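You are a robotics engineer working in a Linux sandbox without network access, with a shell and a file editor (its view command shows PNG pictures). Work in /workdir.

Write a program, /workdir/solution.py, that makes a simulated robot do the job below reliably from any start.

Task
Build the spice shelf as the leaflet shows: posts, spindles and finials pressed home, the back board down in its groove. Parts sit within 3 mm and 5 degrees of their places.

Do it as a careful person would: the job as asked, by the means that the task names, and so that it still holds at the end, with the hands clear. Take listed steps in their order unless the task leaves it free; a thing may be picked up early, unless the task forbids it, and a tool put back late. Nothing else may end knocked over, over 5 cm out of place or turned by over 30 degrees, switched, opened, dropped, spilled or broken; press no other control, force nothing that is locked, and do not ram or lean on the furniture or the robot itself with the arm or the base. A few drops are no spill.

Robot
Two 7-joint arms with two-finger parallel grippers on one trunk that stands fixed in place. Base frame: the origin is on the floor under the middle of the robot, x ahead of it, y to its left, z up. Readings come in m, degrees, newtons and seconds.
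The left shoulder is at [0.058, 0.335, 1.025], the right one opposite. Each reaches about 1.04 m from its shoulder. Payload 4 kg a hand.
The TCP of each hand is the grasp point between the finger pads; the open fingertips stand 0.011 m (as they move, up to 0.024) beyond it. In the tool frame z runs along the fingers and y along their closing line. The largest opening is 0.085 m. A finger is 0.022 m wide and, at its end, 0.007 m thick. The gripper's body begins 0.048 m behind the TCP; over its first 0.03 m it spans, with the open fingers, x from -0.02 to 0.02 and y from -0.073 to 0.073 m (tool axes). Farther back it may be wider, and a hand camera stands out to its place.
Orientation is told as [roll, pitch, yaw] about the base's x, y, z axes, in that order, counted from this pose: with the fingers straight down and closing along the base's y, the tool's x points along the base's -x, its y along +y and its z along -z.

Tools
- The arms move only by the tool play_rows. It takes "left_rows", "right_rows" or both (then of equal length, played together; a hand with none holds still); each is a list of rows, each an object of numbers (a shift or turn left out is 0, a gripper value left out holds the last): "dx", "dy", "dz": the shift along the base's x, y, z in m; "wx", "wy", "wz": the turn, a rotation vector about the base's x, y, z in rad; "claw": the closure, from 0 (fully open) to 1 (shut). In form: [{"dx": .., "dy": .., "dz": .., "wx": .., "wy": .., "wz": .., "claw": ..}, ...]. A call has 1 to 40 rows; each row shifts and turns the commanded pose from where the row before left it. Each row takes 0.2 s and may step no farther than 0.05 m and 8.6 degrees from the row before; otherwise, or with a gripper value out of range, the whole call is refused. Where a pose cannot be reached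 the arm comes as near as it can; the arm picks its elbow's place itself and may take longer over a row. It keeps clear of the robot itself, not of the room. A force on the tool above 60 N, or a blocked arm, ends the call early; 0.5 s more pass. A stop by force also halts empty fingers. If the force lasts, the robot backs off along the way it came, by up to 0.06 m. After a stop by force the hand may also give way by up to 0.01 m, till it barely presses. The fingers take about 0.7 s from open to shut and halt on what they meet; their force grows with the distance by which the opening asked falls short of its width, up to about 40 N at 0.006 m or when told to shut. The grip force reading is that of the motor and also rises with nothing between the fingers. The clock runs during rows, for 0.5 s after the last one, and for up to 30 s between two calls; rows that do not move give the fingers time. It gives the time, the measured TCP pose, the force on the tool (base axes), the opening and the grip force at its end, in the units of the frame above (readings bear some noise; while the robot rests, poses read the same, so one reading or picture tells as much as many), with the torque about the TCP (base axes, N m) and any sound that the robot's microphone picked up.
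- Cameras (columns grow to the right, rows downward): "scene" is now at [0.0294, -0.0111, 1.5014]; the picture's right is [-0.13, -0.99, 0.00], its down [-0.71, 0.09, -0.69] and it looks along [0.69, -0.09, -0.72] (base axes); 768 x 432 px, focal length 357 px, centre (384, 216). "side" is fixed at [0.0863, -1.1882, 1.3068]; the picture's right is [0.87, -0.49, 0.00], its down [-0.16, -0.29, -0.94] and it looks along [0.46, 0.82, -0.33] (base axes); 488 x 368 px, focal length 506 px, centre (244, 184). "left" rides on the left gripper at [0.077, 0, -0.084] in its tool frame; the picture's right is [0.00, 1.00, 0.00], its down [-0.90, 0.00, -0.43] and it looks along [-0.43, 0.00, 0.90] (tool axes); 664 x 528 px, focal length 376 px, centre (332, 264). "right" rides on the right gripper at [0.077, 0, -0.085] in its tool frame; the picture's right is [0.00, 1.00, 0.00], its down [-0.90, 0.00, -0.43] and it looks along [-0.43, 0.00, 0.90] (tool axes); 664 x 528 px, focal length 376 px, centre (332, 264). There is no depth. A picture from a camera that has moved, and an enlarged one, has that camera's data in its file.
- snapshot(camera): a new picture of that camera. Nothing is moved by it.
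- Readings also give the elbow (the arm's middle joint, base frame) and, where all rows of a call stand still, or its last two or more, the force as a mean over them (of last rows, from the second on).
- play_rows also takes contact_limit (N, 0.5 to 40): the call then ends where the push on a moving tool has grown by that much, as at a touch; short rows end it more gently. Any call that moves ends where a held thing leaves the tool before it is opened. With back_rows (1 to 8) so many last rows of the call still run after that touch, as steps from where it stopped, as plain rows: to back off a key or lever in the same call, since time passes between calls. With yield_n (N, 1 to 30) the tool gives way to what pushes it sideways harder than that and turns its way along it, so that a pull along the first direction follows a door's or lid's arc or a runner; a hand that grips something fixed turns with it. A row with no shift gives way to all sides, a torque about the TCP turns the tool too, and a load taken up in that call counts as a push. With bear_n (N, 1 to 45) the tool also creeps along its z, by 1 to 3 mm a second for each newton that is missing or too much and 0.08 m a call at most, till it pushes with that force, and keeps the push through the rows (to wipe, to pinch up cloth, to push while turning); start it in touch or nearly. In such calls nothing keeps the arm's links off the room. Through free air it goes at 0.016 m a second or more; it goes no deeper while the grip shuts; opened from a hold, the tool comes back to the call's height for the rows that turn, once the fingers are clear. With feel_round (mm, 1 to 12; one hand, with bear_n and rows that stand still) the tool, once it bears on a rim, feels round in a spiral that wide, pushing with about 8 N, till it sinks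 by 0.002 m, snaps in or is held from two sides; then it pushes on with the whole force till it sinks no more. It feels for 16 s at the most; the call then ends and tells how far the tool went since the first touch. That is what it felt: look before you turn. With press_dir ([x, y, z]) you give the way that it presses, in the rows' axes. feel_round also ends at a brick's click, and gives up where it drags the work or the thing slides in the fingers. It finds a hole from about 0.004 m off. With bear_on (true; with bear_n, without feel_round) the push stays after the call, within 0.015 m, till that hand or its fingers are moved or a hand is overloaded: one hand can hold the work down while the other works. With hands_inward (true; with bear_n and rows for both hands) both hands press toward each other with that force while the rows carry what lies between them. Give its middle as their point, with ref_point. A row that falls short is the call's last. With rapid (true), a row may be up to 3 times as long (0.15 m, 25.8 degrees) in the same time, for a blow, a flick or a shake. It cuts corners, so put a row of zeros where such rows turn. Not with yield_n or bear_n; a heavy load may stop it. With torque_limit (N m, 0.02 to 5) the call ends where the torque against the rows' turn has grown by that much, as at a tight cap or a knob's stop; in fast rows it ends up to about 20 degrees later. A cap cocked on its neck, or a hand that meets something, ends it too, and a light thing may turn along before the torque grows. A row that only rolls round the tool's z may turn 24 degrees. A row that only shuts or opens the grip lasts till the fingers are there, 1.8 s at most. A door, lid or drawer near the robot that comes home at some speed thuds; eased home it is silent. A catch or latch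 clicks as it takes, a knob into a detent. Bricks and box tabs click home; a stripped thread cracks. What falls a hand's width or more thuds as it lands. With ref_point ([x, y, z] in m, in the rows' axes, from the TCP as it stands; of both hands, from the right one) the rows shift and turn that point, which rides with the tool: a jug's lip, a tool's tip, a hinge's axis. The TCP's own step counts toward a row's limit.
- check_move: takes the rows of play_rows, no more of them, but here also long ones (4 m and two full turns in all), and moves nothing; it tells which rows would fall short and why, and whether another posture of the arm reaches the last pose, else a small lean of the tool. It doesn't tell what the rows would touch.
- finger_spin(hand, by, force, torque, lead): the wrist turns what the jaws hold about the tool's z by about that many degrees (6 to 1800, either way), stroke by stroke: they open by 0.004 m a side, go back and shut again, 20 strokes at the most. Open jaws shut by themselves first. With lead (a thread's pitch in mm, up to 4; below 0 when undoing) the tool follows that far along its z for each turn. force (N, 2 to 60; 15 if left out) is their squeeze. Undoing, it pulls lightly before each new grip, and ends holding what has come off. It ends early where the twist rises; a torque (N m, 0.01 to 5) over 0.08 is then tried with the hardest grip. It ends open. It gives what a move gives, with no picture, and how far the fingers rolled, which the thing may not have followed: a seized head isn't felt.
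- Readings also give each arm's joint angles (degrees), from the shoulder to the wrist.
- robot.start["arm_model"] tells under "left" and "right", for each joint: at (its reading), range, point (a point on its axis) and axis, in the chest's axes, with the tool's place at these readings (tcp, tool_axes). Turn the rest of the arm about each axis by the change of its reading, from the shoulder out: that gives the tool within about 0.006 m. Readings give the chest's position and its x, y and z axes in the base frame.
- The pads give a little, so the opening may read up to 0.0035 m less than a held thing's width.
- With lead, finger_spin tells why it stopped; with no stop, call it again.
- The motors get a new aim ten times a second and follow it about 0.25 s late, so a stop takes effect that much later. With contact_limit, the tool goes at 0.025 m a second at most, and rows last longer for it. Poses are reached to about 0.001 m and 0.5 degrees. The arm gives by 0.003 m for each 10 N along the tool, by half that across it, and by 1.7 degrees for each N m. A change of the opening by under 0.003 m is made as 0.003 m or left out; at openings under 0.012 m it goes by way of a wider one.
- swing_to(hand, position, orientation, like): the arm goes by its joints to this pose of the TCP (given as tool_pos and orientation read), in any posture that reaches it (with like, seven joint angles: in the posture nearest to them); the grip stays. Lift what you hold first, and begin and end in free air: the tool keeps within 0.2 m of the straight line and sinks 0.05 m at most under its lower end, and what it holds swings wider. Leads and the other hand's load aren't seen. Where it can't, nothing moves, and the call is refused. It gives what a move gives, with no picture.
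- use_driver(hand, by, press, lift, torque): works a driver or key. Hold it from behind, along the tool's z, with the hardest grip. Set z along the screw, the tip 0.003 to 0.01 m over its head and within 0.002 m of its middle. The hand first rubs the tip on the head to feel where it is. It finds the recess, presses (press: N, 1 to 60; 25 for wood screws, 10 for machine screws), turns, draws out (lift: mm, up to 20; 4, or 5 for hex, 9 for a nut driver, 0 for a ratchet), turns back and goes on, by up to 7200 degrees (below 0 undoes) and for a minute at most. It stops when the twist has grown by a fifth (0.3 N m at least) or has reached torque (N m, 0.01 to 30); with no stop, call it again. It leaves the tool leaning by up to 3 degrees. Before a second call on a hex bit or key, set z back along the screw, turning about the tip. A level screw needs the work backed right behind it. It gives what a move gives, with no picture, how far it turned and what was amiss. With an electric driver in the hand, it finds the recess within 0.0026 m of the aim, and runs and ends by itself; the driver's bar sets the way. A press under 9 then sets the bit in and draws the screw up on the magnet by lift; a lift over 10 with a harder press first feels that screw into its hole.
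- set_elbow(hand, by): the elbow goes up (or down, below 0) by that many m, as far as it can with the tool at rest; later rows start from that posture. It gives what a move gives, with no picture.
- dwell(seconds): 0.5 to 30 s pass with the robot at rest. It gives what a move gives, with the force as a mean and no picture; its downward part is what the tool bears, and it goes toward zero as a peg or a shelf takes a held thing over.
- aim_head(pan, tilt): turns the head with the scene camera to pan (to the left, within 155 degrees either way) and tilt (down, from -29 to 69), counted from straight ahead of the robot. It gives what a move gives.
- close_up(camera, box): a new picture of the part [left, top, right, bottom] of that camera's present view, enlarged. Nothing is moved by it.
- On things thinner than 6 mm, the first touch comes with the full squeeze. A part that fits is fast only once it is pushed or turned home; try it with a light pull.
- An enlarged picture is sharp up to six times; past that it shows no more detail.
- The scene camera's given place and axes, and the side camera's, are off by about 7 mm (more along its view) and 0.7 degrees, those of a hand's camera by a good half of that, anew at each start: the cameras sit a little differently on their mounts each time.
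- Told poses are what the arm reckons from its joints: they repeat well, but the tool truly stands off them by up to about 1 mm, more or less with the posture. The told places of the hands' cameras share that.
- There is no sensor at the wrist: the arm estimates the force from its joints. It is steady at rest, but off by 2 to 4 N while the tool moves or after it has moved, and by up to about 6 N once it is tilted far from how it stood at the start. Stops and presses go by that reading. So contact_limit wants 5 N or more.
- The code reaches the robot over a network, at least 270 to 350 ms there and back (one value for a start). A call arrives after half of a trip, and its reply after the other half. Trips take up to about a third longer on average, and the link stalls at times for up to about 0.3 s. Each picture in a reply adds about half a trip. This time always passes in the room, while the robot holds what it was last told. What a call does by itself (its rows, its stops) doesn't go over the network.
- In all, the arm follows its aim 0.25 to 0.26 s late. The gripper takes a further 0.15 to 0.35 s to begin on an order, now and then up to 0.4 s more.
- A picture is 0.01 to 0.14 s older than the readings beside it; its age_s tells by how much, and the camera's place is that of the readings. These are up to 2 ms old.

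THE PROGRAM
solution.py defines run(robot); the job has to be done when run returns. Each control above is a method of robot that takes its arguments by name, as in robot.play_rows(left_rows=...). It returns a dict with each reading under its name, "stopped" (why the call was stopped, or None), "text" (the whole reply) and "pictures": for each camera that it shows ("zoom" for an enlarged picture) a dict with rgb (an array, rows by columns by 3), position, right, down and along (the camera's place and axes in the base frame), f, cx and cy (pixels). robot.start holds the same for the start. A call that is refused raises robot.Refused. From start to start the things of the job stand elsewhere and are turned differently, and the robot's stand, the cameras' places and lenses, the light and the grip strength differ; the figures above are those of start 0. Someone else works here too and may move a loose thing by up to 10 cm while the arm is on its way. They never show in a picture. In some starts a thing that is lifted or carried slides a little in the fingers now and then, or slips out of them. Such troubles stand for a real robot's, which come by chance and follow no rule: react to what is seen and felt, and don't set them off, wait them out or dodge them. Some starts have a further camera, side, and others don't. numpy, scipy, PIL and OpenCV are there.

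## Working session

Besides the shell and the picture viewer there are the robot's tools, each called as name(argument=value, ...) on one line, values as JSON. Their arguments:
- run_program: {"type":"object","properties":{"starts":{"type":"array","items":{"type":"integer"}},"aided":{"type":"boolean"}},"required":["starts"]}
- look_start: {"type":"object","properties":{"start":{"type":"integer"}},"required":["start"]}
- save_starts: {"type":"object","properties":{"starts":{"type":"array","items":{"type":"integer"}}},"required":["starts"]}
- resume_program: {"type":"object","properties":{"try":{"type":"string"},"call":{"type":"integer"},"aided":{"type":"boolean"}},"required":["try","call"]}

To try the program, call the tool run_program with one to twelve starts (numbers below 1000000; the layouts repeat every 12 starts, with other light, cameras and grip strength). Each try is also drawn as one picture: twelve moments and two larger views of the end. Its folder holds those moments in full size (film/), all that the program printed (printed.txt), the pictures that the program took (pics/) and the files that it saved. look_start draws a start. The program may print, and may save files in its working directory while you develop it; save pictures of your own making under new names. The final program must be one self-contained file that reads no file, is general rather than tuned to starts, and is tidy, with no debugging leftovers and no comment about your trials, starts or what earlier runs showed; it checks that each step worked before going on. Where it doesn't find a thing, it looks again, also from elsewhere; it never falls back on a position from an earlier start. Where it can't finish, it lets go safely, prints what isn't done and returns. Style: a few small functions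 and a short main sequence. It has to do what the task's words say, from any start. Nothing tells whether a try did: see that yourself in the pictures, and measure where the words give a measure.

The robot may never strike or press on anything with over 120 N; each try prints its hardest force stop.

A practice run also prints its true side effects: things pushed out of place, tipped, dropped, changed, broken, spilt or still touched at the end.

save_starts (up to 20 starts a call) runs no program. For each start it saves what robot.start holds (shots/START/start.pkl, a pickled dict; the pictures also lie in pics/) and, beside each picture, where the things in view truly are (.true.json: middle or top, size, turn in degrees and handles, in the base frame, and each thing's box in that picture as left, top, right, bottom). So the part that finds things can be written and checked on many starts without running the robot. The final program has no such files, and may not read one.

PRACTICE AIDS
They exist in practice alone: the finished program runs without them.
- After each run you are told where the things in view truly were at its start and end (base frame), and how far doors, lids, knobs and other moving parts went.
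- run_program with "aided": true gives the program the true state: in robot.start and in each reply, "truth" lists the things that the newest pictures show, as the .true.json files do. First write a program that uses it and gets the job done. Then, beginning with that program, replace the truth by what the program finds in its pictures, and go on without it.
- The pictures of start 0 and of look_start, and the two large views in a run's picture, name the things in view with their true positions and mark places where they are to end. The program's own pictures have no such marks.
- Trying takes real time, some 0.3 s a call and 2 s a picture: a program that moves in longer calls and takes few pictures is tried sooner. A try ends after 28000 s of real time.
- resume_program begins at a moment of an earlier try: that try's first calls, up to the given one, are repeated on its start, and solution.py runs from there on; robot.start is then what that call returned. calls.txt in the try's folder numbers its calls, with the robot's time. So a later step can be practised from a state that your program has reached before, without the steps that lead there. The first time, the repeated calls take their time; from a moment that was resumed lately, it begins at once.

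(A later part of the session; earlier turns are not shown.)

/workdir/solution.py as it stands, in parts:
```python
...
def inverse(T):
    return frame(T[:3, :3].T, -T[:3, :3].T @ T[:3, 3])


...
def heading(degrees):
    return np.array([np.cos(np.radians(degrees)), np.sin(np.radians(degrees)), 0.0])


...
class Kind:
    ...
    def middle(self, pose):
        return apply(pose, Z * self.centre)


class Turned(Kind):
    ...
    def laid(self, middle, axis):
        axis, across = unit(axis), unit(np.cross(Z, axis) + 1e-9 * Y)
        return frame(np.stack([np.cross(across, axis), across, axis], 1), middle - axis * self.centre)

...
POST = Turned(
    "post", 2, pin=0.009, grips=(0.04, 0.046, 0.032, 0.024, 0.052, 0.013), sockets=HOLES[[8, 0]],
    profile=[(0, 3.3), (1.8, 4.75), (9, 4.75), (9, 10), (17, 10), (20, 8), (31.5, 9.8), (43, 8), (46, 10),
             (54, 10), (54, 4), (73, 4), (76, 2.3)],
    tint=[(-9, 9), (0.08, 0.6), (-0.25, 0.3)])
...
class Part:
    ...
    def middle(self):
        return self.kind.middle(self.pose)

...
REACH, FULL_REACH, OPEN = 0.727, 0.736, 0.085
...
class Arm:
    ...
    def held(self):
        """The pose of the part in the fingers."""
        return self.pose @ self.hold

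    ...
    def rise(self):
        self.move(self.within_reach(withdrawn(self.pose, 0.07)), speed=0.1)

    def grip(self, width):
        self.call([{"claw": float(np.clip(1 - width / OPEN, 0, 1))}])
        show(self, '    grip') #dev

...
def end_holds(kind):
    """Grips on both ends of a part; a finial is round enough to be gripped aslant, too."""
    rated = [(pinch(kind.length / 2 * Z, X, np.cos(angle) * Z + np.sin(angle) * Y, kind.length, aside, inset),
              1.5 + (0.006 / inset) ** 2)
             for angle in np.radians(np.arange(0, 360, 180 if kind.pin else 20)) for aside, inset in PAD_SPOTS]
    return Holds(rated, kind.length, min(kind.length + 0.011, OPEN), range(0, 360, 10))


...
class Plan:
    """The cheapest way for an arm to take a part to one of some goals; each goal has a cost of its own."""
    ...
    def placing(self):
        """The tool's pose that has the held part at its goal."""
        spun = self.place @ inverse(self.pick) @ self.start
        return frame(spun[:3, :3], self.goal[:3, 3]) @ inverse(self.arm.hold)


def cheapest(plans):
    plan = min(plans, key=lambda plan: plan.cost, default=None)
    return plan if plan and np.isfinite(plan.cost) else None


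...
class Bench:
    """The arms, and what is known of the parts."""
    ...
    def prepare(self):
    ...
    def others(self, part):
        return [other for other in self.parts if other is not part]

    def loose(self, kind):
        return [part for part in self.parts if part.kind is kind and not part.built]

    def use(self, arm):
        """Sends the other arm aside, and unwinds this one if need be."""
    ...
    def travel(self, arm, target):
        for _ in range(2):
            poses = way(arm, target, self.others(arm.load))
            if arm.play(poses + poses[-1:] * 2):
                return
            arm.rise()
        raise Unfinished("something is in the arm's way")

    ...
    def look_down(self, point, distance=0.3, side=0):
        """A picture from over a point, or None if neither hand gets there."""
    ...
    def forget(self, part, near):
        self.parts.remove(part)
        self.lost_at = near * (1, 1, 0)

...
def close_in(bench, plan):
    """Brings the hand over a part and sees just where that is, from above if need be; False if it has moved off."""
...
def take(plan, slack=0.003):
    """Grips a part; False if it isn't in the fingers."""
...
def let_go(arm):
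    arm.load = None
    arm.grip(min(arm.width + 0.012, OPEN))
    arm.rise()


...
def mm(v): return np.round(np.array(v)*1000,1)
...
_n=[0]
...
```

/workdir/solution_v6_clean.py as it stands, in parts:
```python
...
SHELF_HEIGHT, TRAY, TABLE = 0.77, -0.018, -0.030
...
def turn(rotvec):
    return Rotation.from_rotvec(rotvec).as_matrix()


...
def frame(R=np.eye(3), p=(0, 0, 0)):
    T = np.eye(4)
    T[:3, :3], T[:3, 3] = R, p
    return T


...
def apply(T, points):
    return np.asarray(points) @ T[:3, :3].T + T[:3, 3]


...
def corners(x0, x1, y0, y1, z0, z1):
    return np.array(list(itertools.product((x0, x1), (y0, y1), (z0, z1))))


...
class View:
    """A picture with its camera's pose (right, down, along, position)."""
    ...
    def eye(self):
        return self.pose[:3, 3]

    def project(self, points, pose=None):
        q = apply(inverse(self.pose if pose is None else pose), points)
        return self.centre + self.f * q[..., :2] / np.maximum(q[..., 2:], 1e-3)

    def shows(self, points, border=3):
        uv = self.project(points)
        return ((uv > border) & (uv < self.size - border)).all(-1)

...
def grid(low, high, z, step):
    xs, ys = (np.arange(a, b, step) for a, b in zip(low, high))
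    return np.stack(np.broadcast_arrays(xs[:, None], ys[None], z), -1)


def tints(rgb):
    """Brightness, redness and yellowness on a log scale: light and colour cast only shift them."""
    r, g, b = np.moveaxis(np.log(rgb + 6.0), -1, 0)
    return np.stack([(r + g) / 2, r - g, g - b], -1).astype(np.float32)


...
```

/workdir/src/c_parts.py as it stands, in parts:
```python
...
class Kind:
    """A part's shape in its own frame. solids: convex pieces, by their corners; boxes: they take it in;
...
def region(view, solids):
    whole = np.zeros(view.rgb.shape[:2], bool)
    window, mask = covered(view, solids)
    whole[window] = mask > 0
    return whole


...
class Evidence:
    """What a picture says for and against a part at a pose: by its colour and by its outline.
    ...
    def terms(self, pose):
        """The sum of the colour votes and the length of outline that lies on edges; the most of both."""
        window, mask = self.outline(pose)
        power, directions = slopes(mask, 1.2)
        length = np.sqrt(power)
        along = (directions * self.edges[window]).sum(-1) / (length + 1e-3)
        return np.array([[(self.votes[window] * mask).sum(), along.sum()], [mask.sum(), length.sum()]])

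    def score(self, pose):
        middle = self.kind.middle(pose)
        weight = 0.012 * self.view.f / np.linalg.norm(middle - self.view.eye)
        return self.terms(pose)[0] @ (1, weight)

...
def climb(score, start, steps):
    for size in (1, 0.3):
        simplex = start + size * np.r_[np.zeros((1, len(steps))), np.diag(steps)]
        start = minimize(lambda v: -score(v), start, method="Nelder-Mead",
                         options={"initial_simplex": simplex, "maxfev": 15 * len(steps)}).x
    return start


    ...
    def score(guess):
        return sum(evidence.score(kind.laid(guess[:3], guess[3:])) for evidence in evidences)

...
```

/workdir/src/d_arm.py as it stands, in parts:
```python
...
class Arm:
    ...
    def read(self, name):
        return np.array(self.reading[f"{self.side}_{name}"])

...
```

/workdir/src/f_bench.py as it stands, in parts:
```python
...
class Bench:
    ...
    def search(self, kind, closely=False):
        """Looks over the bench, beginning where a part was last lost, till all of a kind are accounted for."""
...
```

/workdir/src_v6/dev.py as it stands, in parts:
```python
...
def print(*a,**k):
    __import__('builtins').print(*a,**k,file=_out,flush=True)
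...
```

View /workdir/pics/m.png

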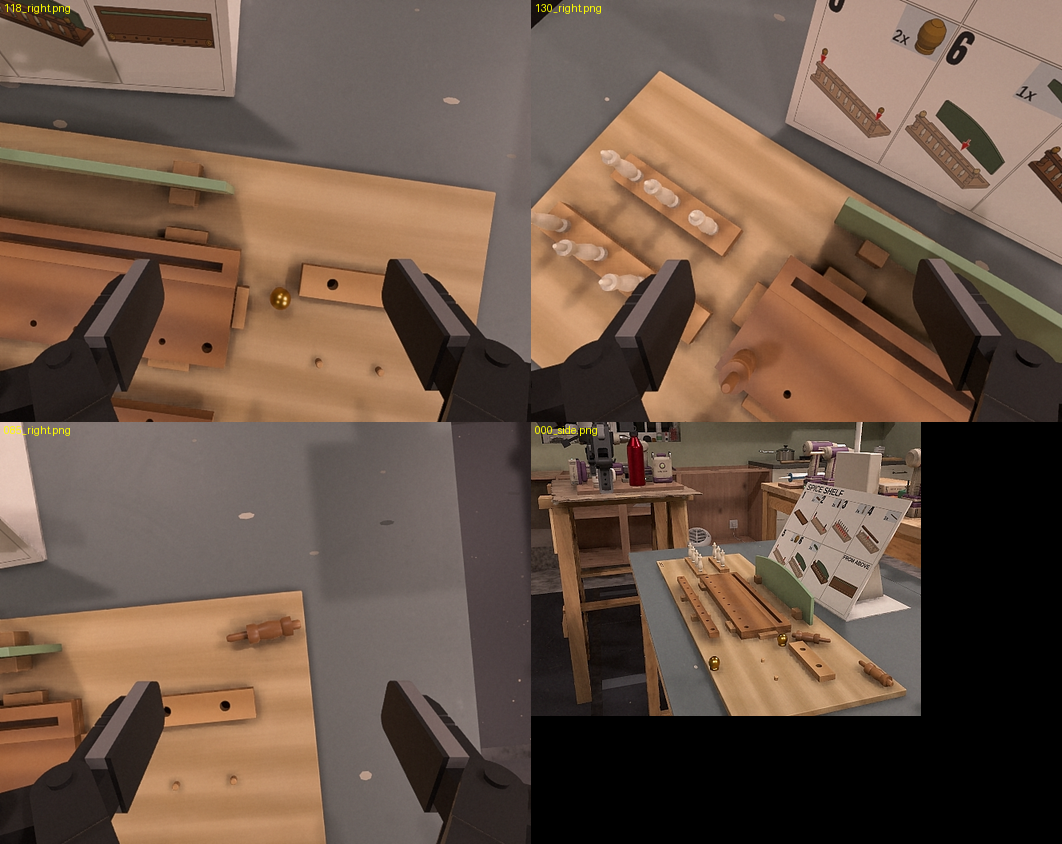

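```bash
cd /workdir && cat handm.py | head -40; ls runs/027_start729/film; python3 - <<'E'
from PIL import Image
import glob
print(Image.open(sorted(glob.glob('runs/027_start729/film/*'))[3]).size)
E
ls runs/00[4-8]*/pics | grep -E 'zoom|side|scene' | grep png | head -30
```

```text
from lib0 import *
import cv2,json
from PIL import Image
L5=pickle.load(open('runs/005_start0/log.pkl','rb'))
def hand_boxes(w):
    h=w/2;tip=np.interp(w,[0,.02,.04,.06,.085],[.024,.0235,.0218,.0182,.011])
    B=[]
    for s in (1,-1):
        for x,y0,y1,z0,z1 in [(.011,h,h+.007,tip-.02,tip),(.011,h,h+.013,tip-.0375,tip-.02),(.014,h,h+.027,tip-.06,tip-.0375),(.02,0,max(.055,h+.031),-.095,tip-.052)]:
            B.append([-x,x,*sorted([s*y0,s*y1]),z0,z1])
    B+=[[-.04,.04,-.04,.04,-.14,-.065],[-.047,.047,-.047,.047,-.31,-.14],[-.066,-.035,-.02,.02,-.11,-.065],[.062,.102,-.016,.016,-.118,-.077],[0,.085,-.047,.047,-.17,-.14]]
    return np.array(B)
outs=[]
for f,e in (('012',1),('021',2),('010',1),('019',2)):
    pic={k:np.array(v) for k,v in json.load(open(f'runs/005_start0/pics/{f}_zoom.json')).items()}
    im=np.array(Image.open(f'runs/005_start0/pics/{f}_zoom.png').convert('RGB'))
    im=np.clip(255*(im/255.)**.55,0,255).astype(np.uint8)
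    p,R=L5[e][1]
    tipuv={'012':(255,316),'021':(255,316),'010':(386,277),'019':(396,308)}[f]
    off=np.array(tipuv)-project(pic,p+R@[0,0,.011]);print(off)
    im=cv2.resize(im,None,fx=2,fy=2)
    for b in hand_boxes(.085):
        C=np.array([[b[i],b[2+j],b[4+k]] for i in(0,1) for j in(0,1) for k in(0,1)])
        uv=((project(pic,p+C@R.T)+off)*2).astype(np.int32)
        cv2.polylines(im,[cv2.convexHull(uv)],True,(0,255,0),1)
    x0={'012':200,'021':200,'010':450,'019':450}[f]
    outs.append(im[:720,x0:x0+700])
cv2.imwrite('/tmp/b.png',np.vstack([np.hstack(outs[:2]),np.hstack(outs[2:])])[...,::-1])
00_0s.png
01_17s.png
02_28s.png
03_41s.png
04_52s.png
05_69s.png
06_75s.png
07_91s.png
08_107s.png
09_115s.png
10_133s.png
11_133s.png
(640, 400)
000_scene.png
000_side.png
000_scene.png
000_side.png
009_scene.png
010_zoom.png
011_side.png
012_zoom.png
018_scene.png
019_zoom.png
020_side.png
021_zoom.png
000_scene.png
000_side.png
058_zoom.png
059_zoom.png
060_zoom.png
063_zoom.png
064_zoom.png
068_zoom.png
071_zoom.png
075_zoom.png
078_zoom.png
082_zoom.png
089_zoom.png
093_zoom.png
096_zoom.png
100_zoom.png
000_scene.png
000_side.png
```

```bash
cd /workdir && python3 handm.py && cp /tmp/b.png pics/hand.png && python3 -c "
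from PIL import Image
im=Image.open('pics/hand.png');im.resize((1000,int(im.height*1000/im.width))).save('pics/hand.png')"
```

```text
[11.6098  2.7227]
[12.2479  3.1351]
[8.6233 6.6718]
[19.2269 37.6001]
```

View /workdir/pics/hand.png

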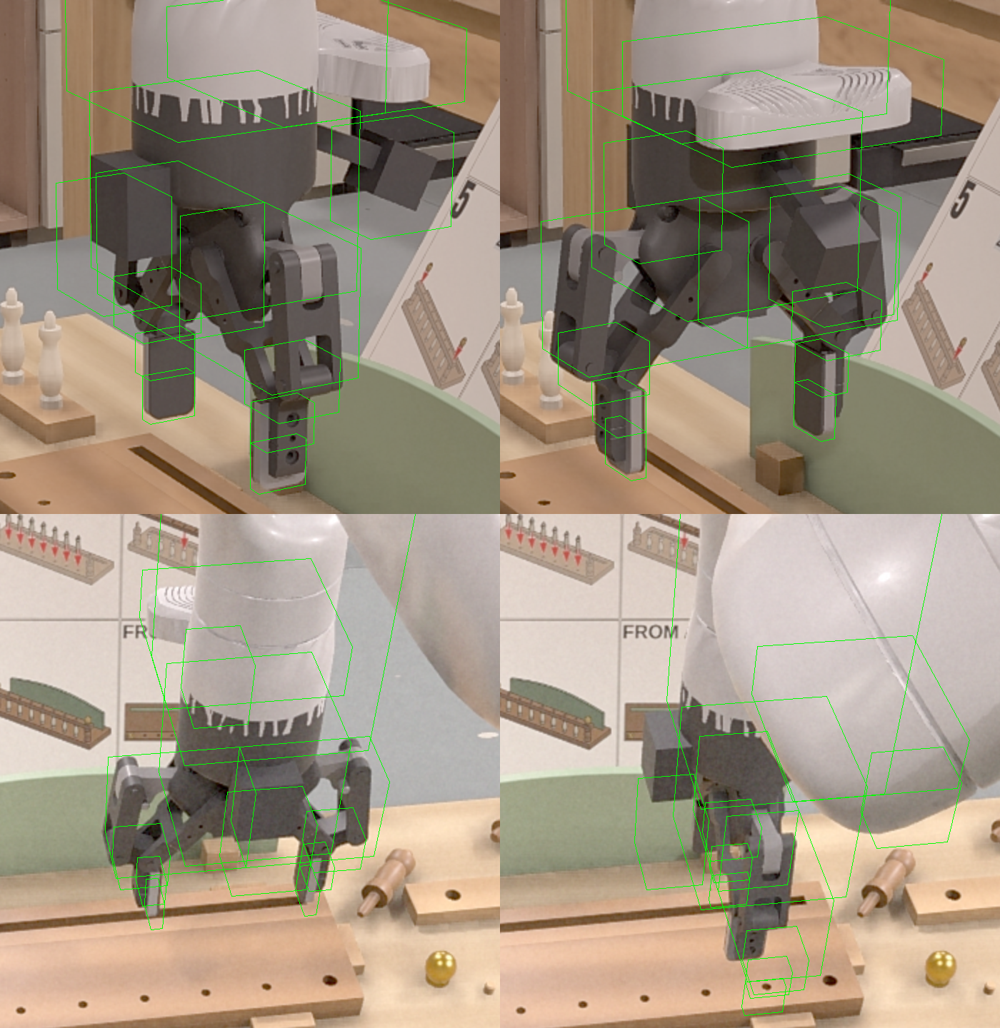

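```bash
cd /workdir && cat vv.py; cat > tleaf2.py <<'E'
import glob,pickle,numpy as np,re
for f in ('a_base','b_kit','c_parts','d_arm','e_plan'): exec(open(f'src/{f}.py').read())
def load(f):
    d=pickle.load(open(f,'rb'))[0];v=View.__new__(View);v.__dict__.update(d);v.rgb=v.rgb.astype(np.float32);return v
if __name__=='__main__':
  best={}
  for f in glob.glob('runs/02[0-7]*/v/*.pkl'):
    L=int(re.search(r'start(\d+)',f).group(1))%12
    v=load(f)
    if v.eye[2]<.22 or v.tray_tint is None: continue
    for s in (1,-1):
        pts=np.array([(x,s*y,z) for x,z in((.19,-.03),(.23,.07)) for y in (.1,.2,.3)])
        n=v.shows(pts).sum()+v.eye[0]
        if n>best.get((L,s),(0,))[0]: best[L,s]=(n,f)
  pickle.dump(best,open('/tmp/leafviews.pkl','wb'))
  print({k:(round(v[0],1),v[1][5:]) for k,v in sorted(best.items())})
E
timeout 570 python3 tleaf2.py
```

```text
exec(open('/workdir/tl.py').read())
def loadv(run,n):
    d,side,kit,mount,pose,w,T=pickle.load(open(f'/workdir/runs/{run}/v/{n:03d}.pkl','rb'))
    v=mkview(d);v.side,v.kit,v.mount,v.tool,v.w,v.T=side,kit,mount,pose,w,T
    if v.tray_tint is not None and len(v.tray_tint)==2:
        if (run,side) not in _L:
            for m in range(1,200):
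                d,s,k,mo,*_=pickle.load(open(f'/workdir/runs/{run}/v/{m:03d}.pkl','rb'))
                if s==side: break
            u=mkview(d);u.pose=inverse(kit)@u.told@mount;P=grid((-.095,-.15),(-.07,.15),TRAY,.003)
            _L[run,side]=np.median(u.sample(u.project(P),tints(u.rgb))[u.shows(P)],0)[0]
        v.tray_tint=np.r_[_L[run,side],v.tray_tint]
    return v
_L={}
if __name__=='__main__':
    cols,scale=int(sys.argv[1]),float(sys.argv[2]);ims=[]
    for a in sys.argv[3:]:
        run,ns=a.split(':')
        for n in ns.split(','):
            v=loadv(run,int(n));im=cv2.resize(v.rgb.astype(np.uint8),(int(664*scale),int(528*scale)),interpolation=cv2.INTER_AREA)
            cv2.putText(im,f'{run[-7:]}:{n}',(4,14),0,.45,(255,255,0),1);ims.append(im)
    tile(ims,cols,'/workdir/pics/vv.png')
{(0, -1): (np.float64(6.1), '020_start300/v/021.pkl'), (0, 1): (np.float64(5.1), '021_start408/v/160.pkl'), (1, -1): (np.float64(5.0), '021_start409/v/106.pkl'), (1, 1): (np.float64(5.1), '021_start409/v/102.pkl'), (2, -1): (np.float64(5.0), '021_start410/v/102.pkl'), (2, 1): (np.float64(5.1), '021_start410/v/098.pkl'), (3, -1): (np.float64(5.1), '021_start411/v/031.pkl'), (3, 1): (np.float64(5.1), '025_start15/v/008.pkl'), (4, -1): (np.float64(5.1), '021_start400/v/010.pkl'), (4, 1): (np.float64(5.1), '024_start604/v/047.pkl'), (5, -1): (np.float64(6.0), '024_start605/v/016.pkl'), (5, 1): (np.float64(6.1), '021_start401/v/039.pkl'), (6, -1): (np.float64(4.1), '024_start606/v/052.pkl'), (6, 1): (np.float64(5.0), '021_start402/v/097.pkl'), (7, -1): (np.float64(6.1), '021_start403/v/007.pkl'), (7, 1): (np.float64(5.0), '021_start403/v/074.pkl'), (8, -1): (np.float64(6.1), '022_start500/v/020.pkl'), (8, 1): (np.float64(5.1), '022_start500/v/028.pkl'), (9, -1): (np.float64(6.1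), '020_start309/v/053.pkl'), (9, 1): (np.float64(6.1), '020_start309/v/049.pkl'), (10, -1): (np.float64(5.1), '024_start610/v/018.pkl'), (10, 1): (np.float64(5.1), '025_start202/v/008.pkl'), (11, -1): (np.float64(6.1), '024_start611/v/010.pkl'), (11, 1): (np.float64(5.1), '020_start311/v/053.pkl')}
```

```bash
cd /workdir && cat > tleaf3.py <<'E'
exec(open('tleaf2.py').read().split("if __name__")[0])
best=pickle.load(open('/tmp/leafviews.pkl','rb'))
TY={0:.02,1:.06,2:-.09,3:0,4:0,5:-.098,6:-.03,7:-.04,8:-.11,9:.07,10:.08,11:-.085}
K=Kind('leaflet',[corners(0,0,-.21,.21,0,.15)],[(0,.1,-.21,.21,0,.29)],[(-.35,9),(-.5,-.1),(-.6,-.1)])
ims=[]
for L in range(12):
    vs=[load(best[L,s][1]) for s in (1,-1)]
    E=[Evidence(v,K) for v in vs]
    def pose(p,lean=.38,yaw=0): return frame(turn(yaw*Z)@turn(lean*Y),p)
    P=grid((.15,-.14),(.24,.141),TABLE,.01).reshape(-1,3)
    S=np.array([[sum(e.terms(pose(p))[0,i] for e in E) for i in (0,1)] for p in P])
    pc,pe=P[S[:,0].argmax()],P[S[:,1].argmax()]
    p=P[np.argmax([sum(e.score(pose(p)) for e in E) for p in P])]
    f=lambda v:sum(e.terms(pose(np.r_[v[:2],TABLE],v[2],v[3]))[0,1] for e in E)
    v=climb(f,np.r_[p[:2],.38,0],[.004,.004,.05,.02])
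    T=pose(np.r_[v[:2],TABLE],v[2],v[3]);out=[]
    for w in vs:
        t=tints(w.rgb)-w.tray_tint;m=region(w,apply(T,K.solids))
        tb=region(w,np.array([corners(.155,.3,y-.04,y+.04,TABLE,TABLE) for y in (v[1]-.27,v[1]+.27)]))&~m
        out+=[np.median(t[m],0).round(2),np.median(t[tb],0).round(2)]
        im=w.rgb.astype(np.uint8).copy();cv2.polylines(im,[cv2.convexHull(w.project(apply(T,K.solids[0])).astype(np.int32))],True,(255,0,0),2)
        ims.append(cv2.resize(im,(249,198),interpolation=cv2.INTER_AREA))
    print(L,TY[L],'col',pc[:2].round(2),'edge',pe[:2].round(2),'score',p[:2].round(2),'fit',v.round(3),*out)
cv2.imwrite('pics/leaf.png',np.vstack([np.hstack(ims[i:i+6]) for i in range(0,24,6)])[...,::-1])
E
timeout 570 python3 tleaf3.py
```

```text
0 0.02 col [0.19 0.14] edge [0.17 0.03] score [0.19 0.14] fit [ 0.196  0.144  0.472 -0.07 ] [-0.1  -0.17 -0.23] [-0.12 -0.24 -0.28] [-0.14 -0.14 -0.18] [-0.07 -0.13 -0.18]
1 0.06 col [0.19 0.14] edge [0.18 0.07] score [0.19 0.14] fit [0.176 0.166 0.38  0.075] [ 0.02 -0.13 -0.19] [-1.36 -0.12 -0.24] [ 0.12 -0.13 -0.19] [-0.52 -0.13 -0.19]
2 -0.09 col [0.19 0.14] edge [0.15 0.03] score [0.18 0.14] fit [ 0.182  0.145  0.335 -0.024] [-0.19 -0.14 -0.21] [-1.31 -0.1  -0.23] [-0.02 -0.13 -0.21] [-0.46 -0.13 -0.2 ]
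3 0 col [ 0.17 -0.14] edge [ 0.18 -0.02] score [ 0.17 -0.14] fit [ 0.169 -0.114  0.36  -0.054] [-0.37 -0.14 -0.19] [-0.28 -0.15 -0.2 ] [-0.25 -0.17 -0.2 ] [-0.16 -0.21 -0.27]
4 0 col [ 0.2  -0.04] edge [ 0.2  -0.01] score [ 0.2  -0.04] fit [ 0.201 -0.037  0.367  0.   ] [-0.05 -0.13 -0.19] [-0.27 -0.21 -0.26] [ 0.09 -0.13 -0.2 ] [-0.18 -0.2  -0.26]
5 -0.098 col [0.17 0.14] edge [ 0.19 -0.08] score [0.17 0.14] fit [0.182 0.125 0.267 0.054] [-0.06 -0.21 -0.26] [-0.06 -0.23 -0.27] [-0.25 -0.16 -0.21] [-0.35 -0.15 -0.2 ]
6 -0.03 col [0.18 0.1 ] edge [ 0.19 -0.03] score [0.19 0.09] fit [ 0.19   0.093  0.402 -0.002] [-0.11 -0.19 -0.24] [-0.12 -0.22 -0.27] [ 0.08 -0.14 -0.21] [-0.02 -0.14 -0.21]
7 -0.04 col [0.17 0.13] edge [ 0.15 -0.05] score [0.17 0.14] fit [0.167 0.146 0.338 0.089] [-0.12 -0.22 -0.26] [-0.2  -0.22 -0.27] [-0.03 -0.16 -0.18] [-0.05 -0.15 -0.2 ]
8 -0.11 col [ 0.18 -0.14] edge [0.17 0.  ] score [ 0.17 -0.14] fit [ 0.175 -0.133  0.329  0.008] [-0.11 -0.15 -0.17] [-0.4  -0.22 -0.27] [ 0.14 -0.14 -0.19] [-0.03 -0.21 -0.27]
9 0.07 col [0.18 0.14] edge [0.19 0.06] score [0.18 0.14] fit [0.18  0.146 0.247 0.067] [ 0.1  -0.15 -0.22] [ 0.01 -0.24 -0.27] [-0.14 -0.14 -0.18] [-0.38 -0.15 -0.21]
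10 0.08 col [ 0.18 -0.12] edge [0.17 0.07] score [ 0.18 -0.12] fit [ 0.18  -0.118  0.508 -0.003] [-0.18 -0.13 -0.19] [-0.33 -0.13 -0.18] [-0.27 -0.21 -0.26] [-0.37 -0.23 -0.27]
11 -0.085 col [ 0.19 -0.14] edge [ 0.15 -0.12] score [ 0.19 -0.14] fit [ 0.182 -0.122  0.304 -0.069] [-0.06 -0.12 -0.2 ] [-0.3  -0.21 -0.26] [ 0.07 -0.14 -0.19] [-0.28 -0.21 -0.28]
```

View /workdir/pics/leaf.png

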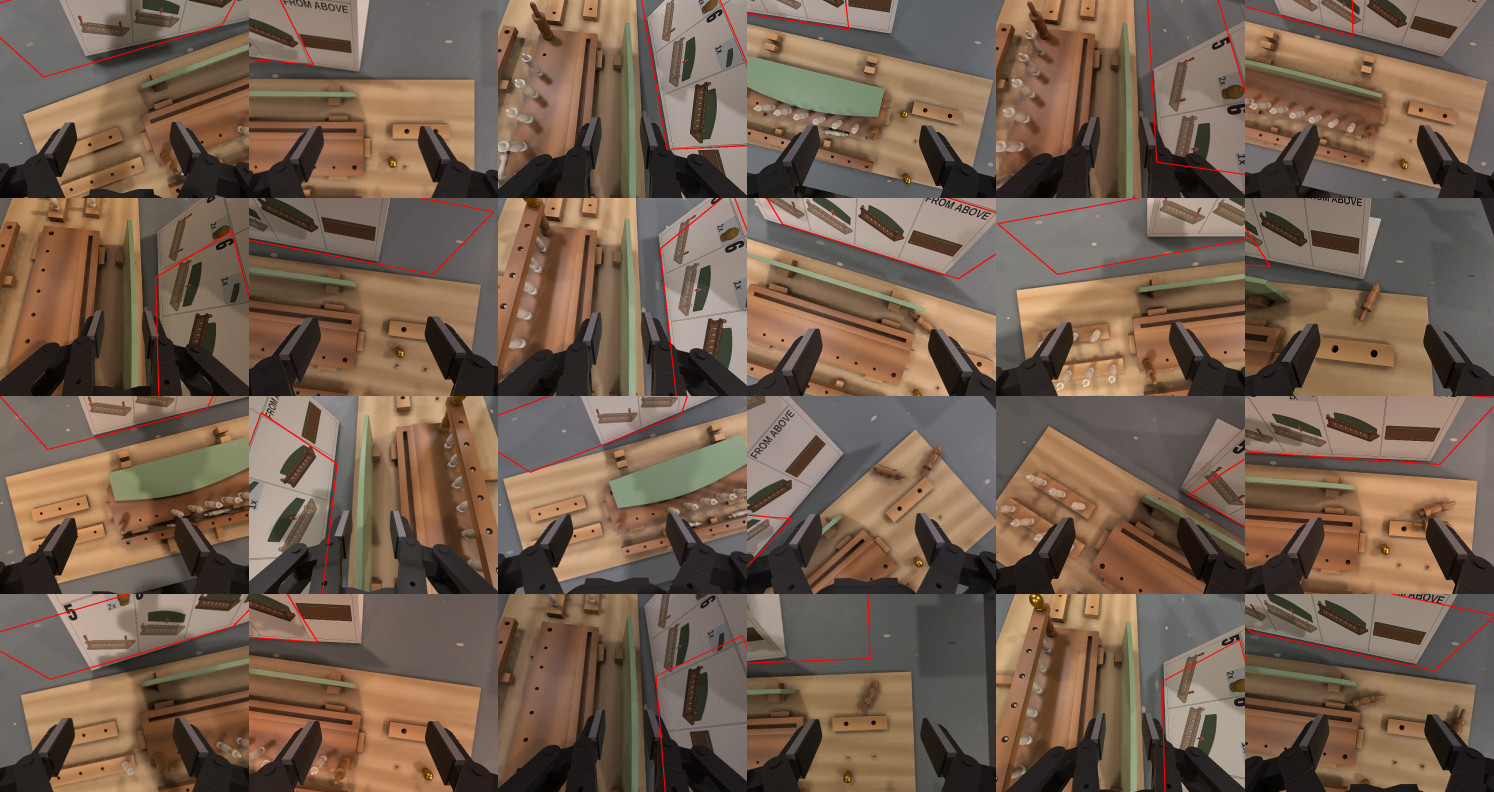

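```bash
cd /workdir
cp -r src src_v7a; cat build.sh; cat > exp15.py <<'E'

# practice only: drops posts on the tray's back edge, then looks behind the tray
_rng=np.random.default_rng(None)
def roll_off(bench,part):
    goals=[(POST.laid(np.array([x,y,.028]),heading(a+_rng.uniform(-15,15))),_rng.random()*3) for x in (.147,) for y in _rng.uniform(-.38,-.22,6) for a in (90,-90)]
    plan=cheapest(Plan(arm,part,end_holds(POST),goals,bench.others(part)) for arm in bench.arms)
    if plan and close_in(bench,plan) and take(plan):
        arm=plan.arm;bench.travel(arm,plan.placing());print('RELEASE',mm(POST.middle(arm.held)).round(),arm.held[:3,2].round(2))
        arm.load=None;arm.grip(OPEN);arm.rise();bench.forget(part,part.middle);return True
def run(robot):
    bench=Bench(robot);bench.prepare()
    for part in bench.loose(POST):
        try:
            if roll_off(bench,part): break
        except Dropped: let_go(bench.busy);break
    for y in (-.3,.3):
        for x in (.2,.25):
            v=bench.look_down(np.array([x,y,TABLE]))
            print('FAR',x,y,_n[0],v and (bench.busy.side,mm(v.eye).round(),v.pose[:3,2].round(2)))
    bench.use(None)
    print('ENDED',[mm(apply(inverse(bench.arms[0].kit),t['centre'])).round() for t in robot.snapshot(camera='scene')['truth'] if 'post' in t['name']])
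E
./build.sh exp15.py && python3 -c "import ast;ast.parse(open('solution.py').read())"
```

```text
#!/bin/bash
cd /workdir; cat src/[a-z]_*.py src/dev.py "$@" > solution.py; python3 -m py_compile solution.py
```

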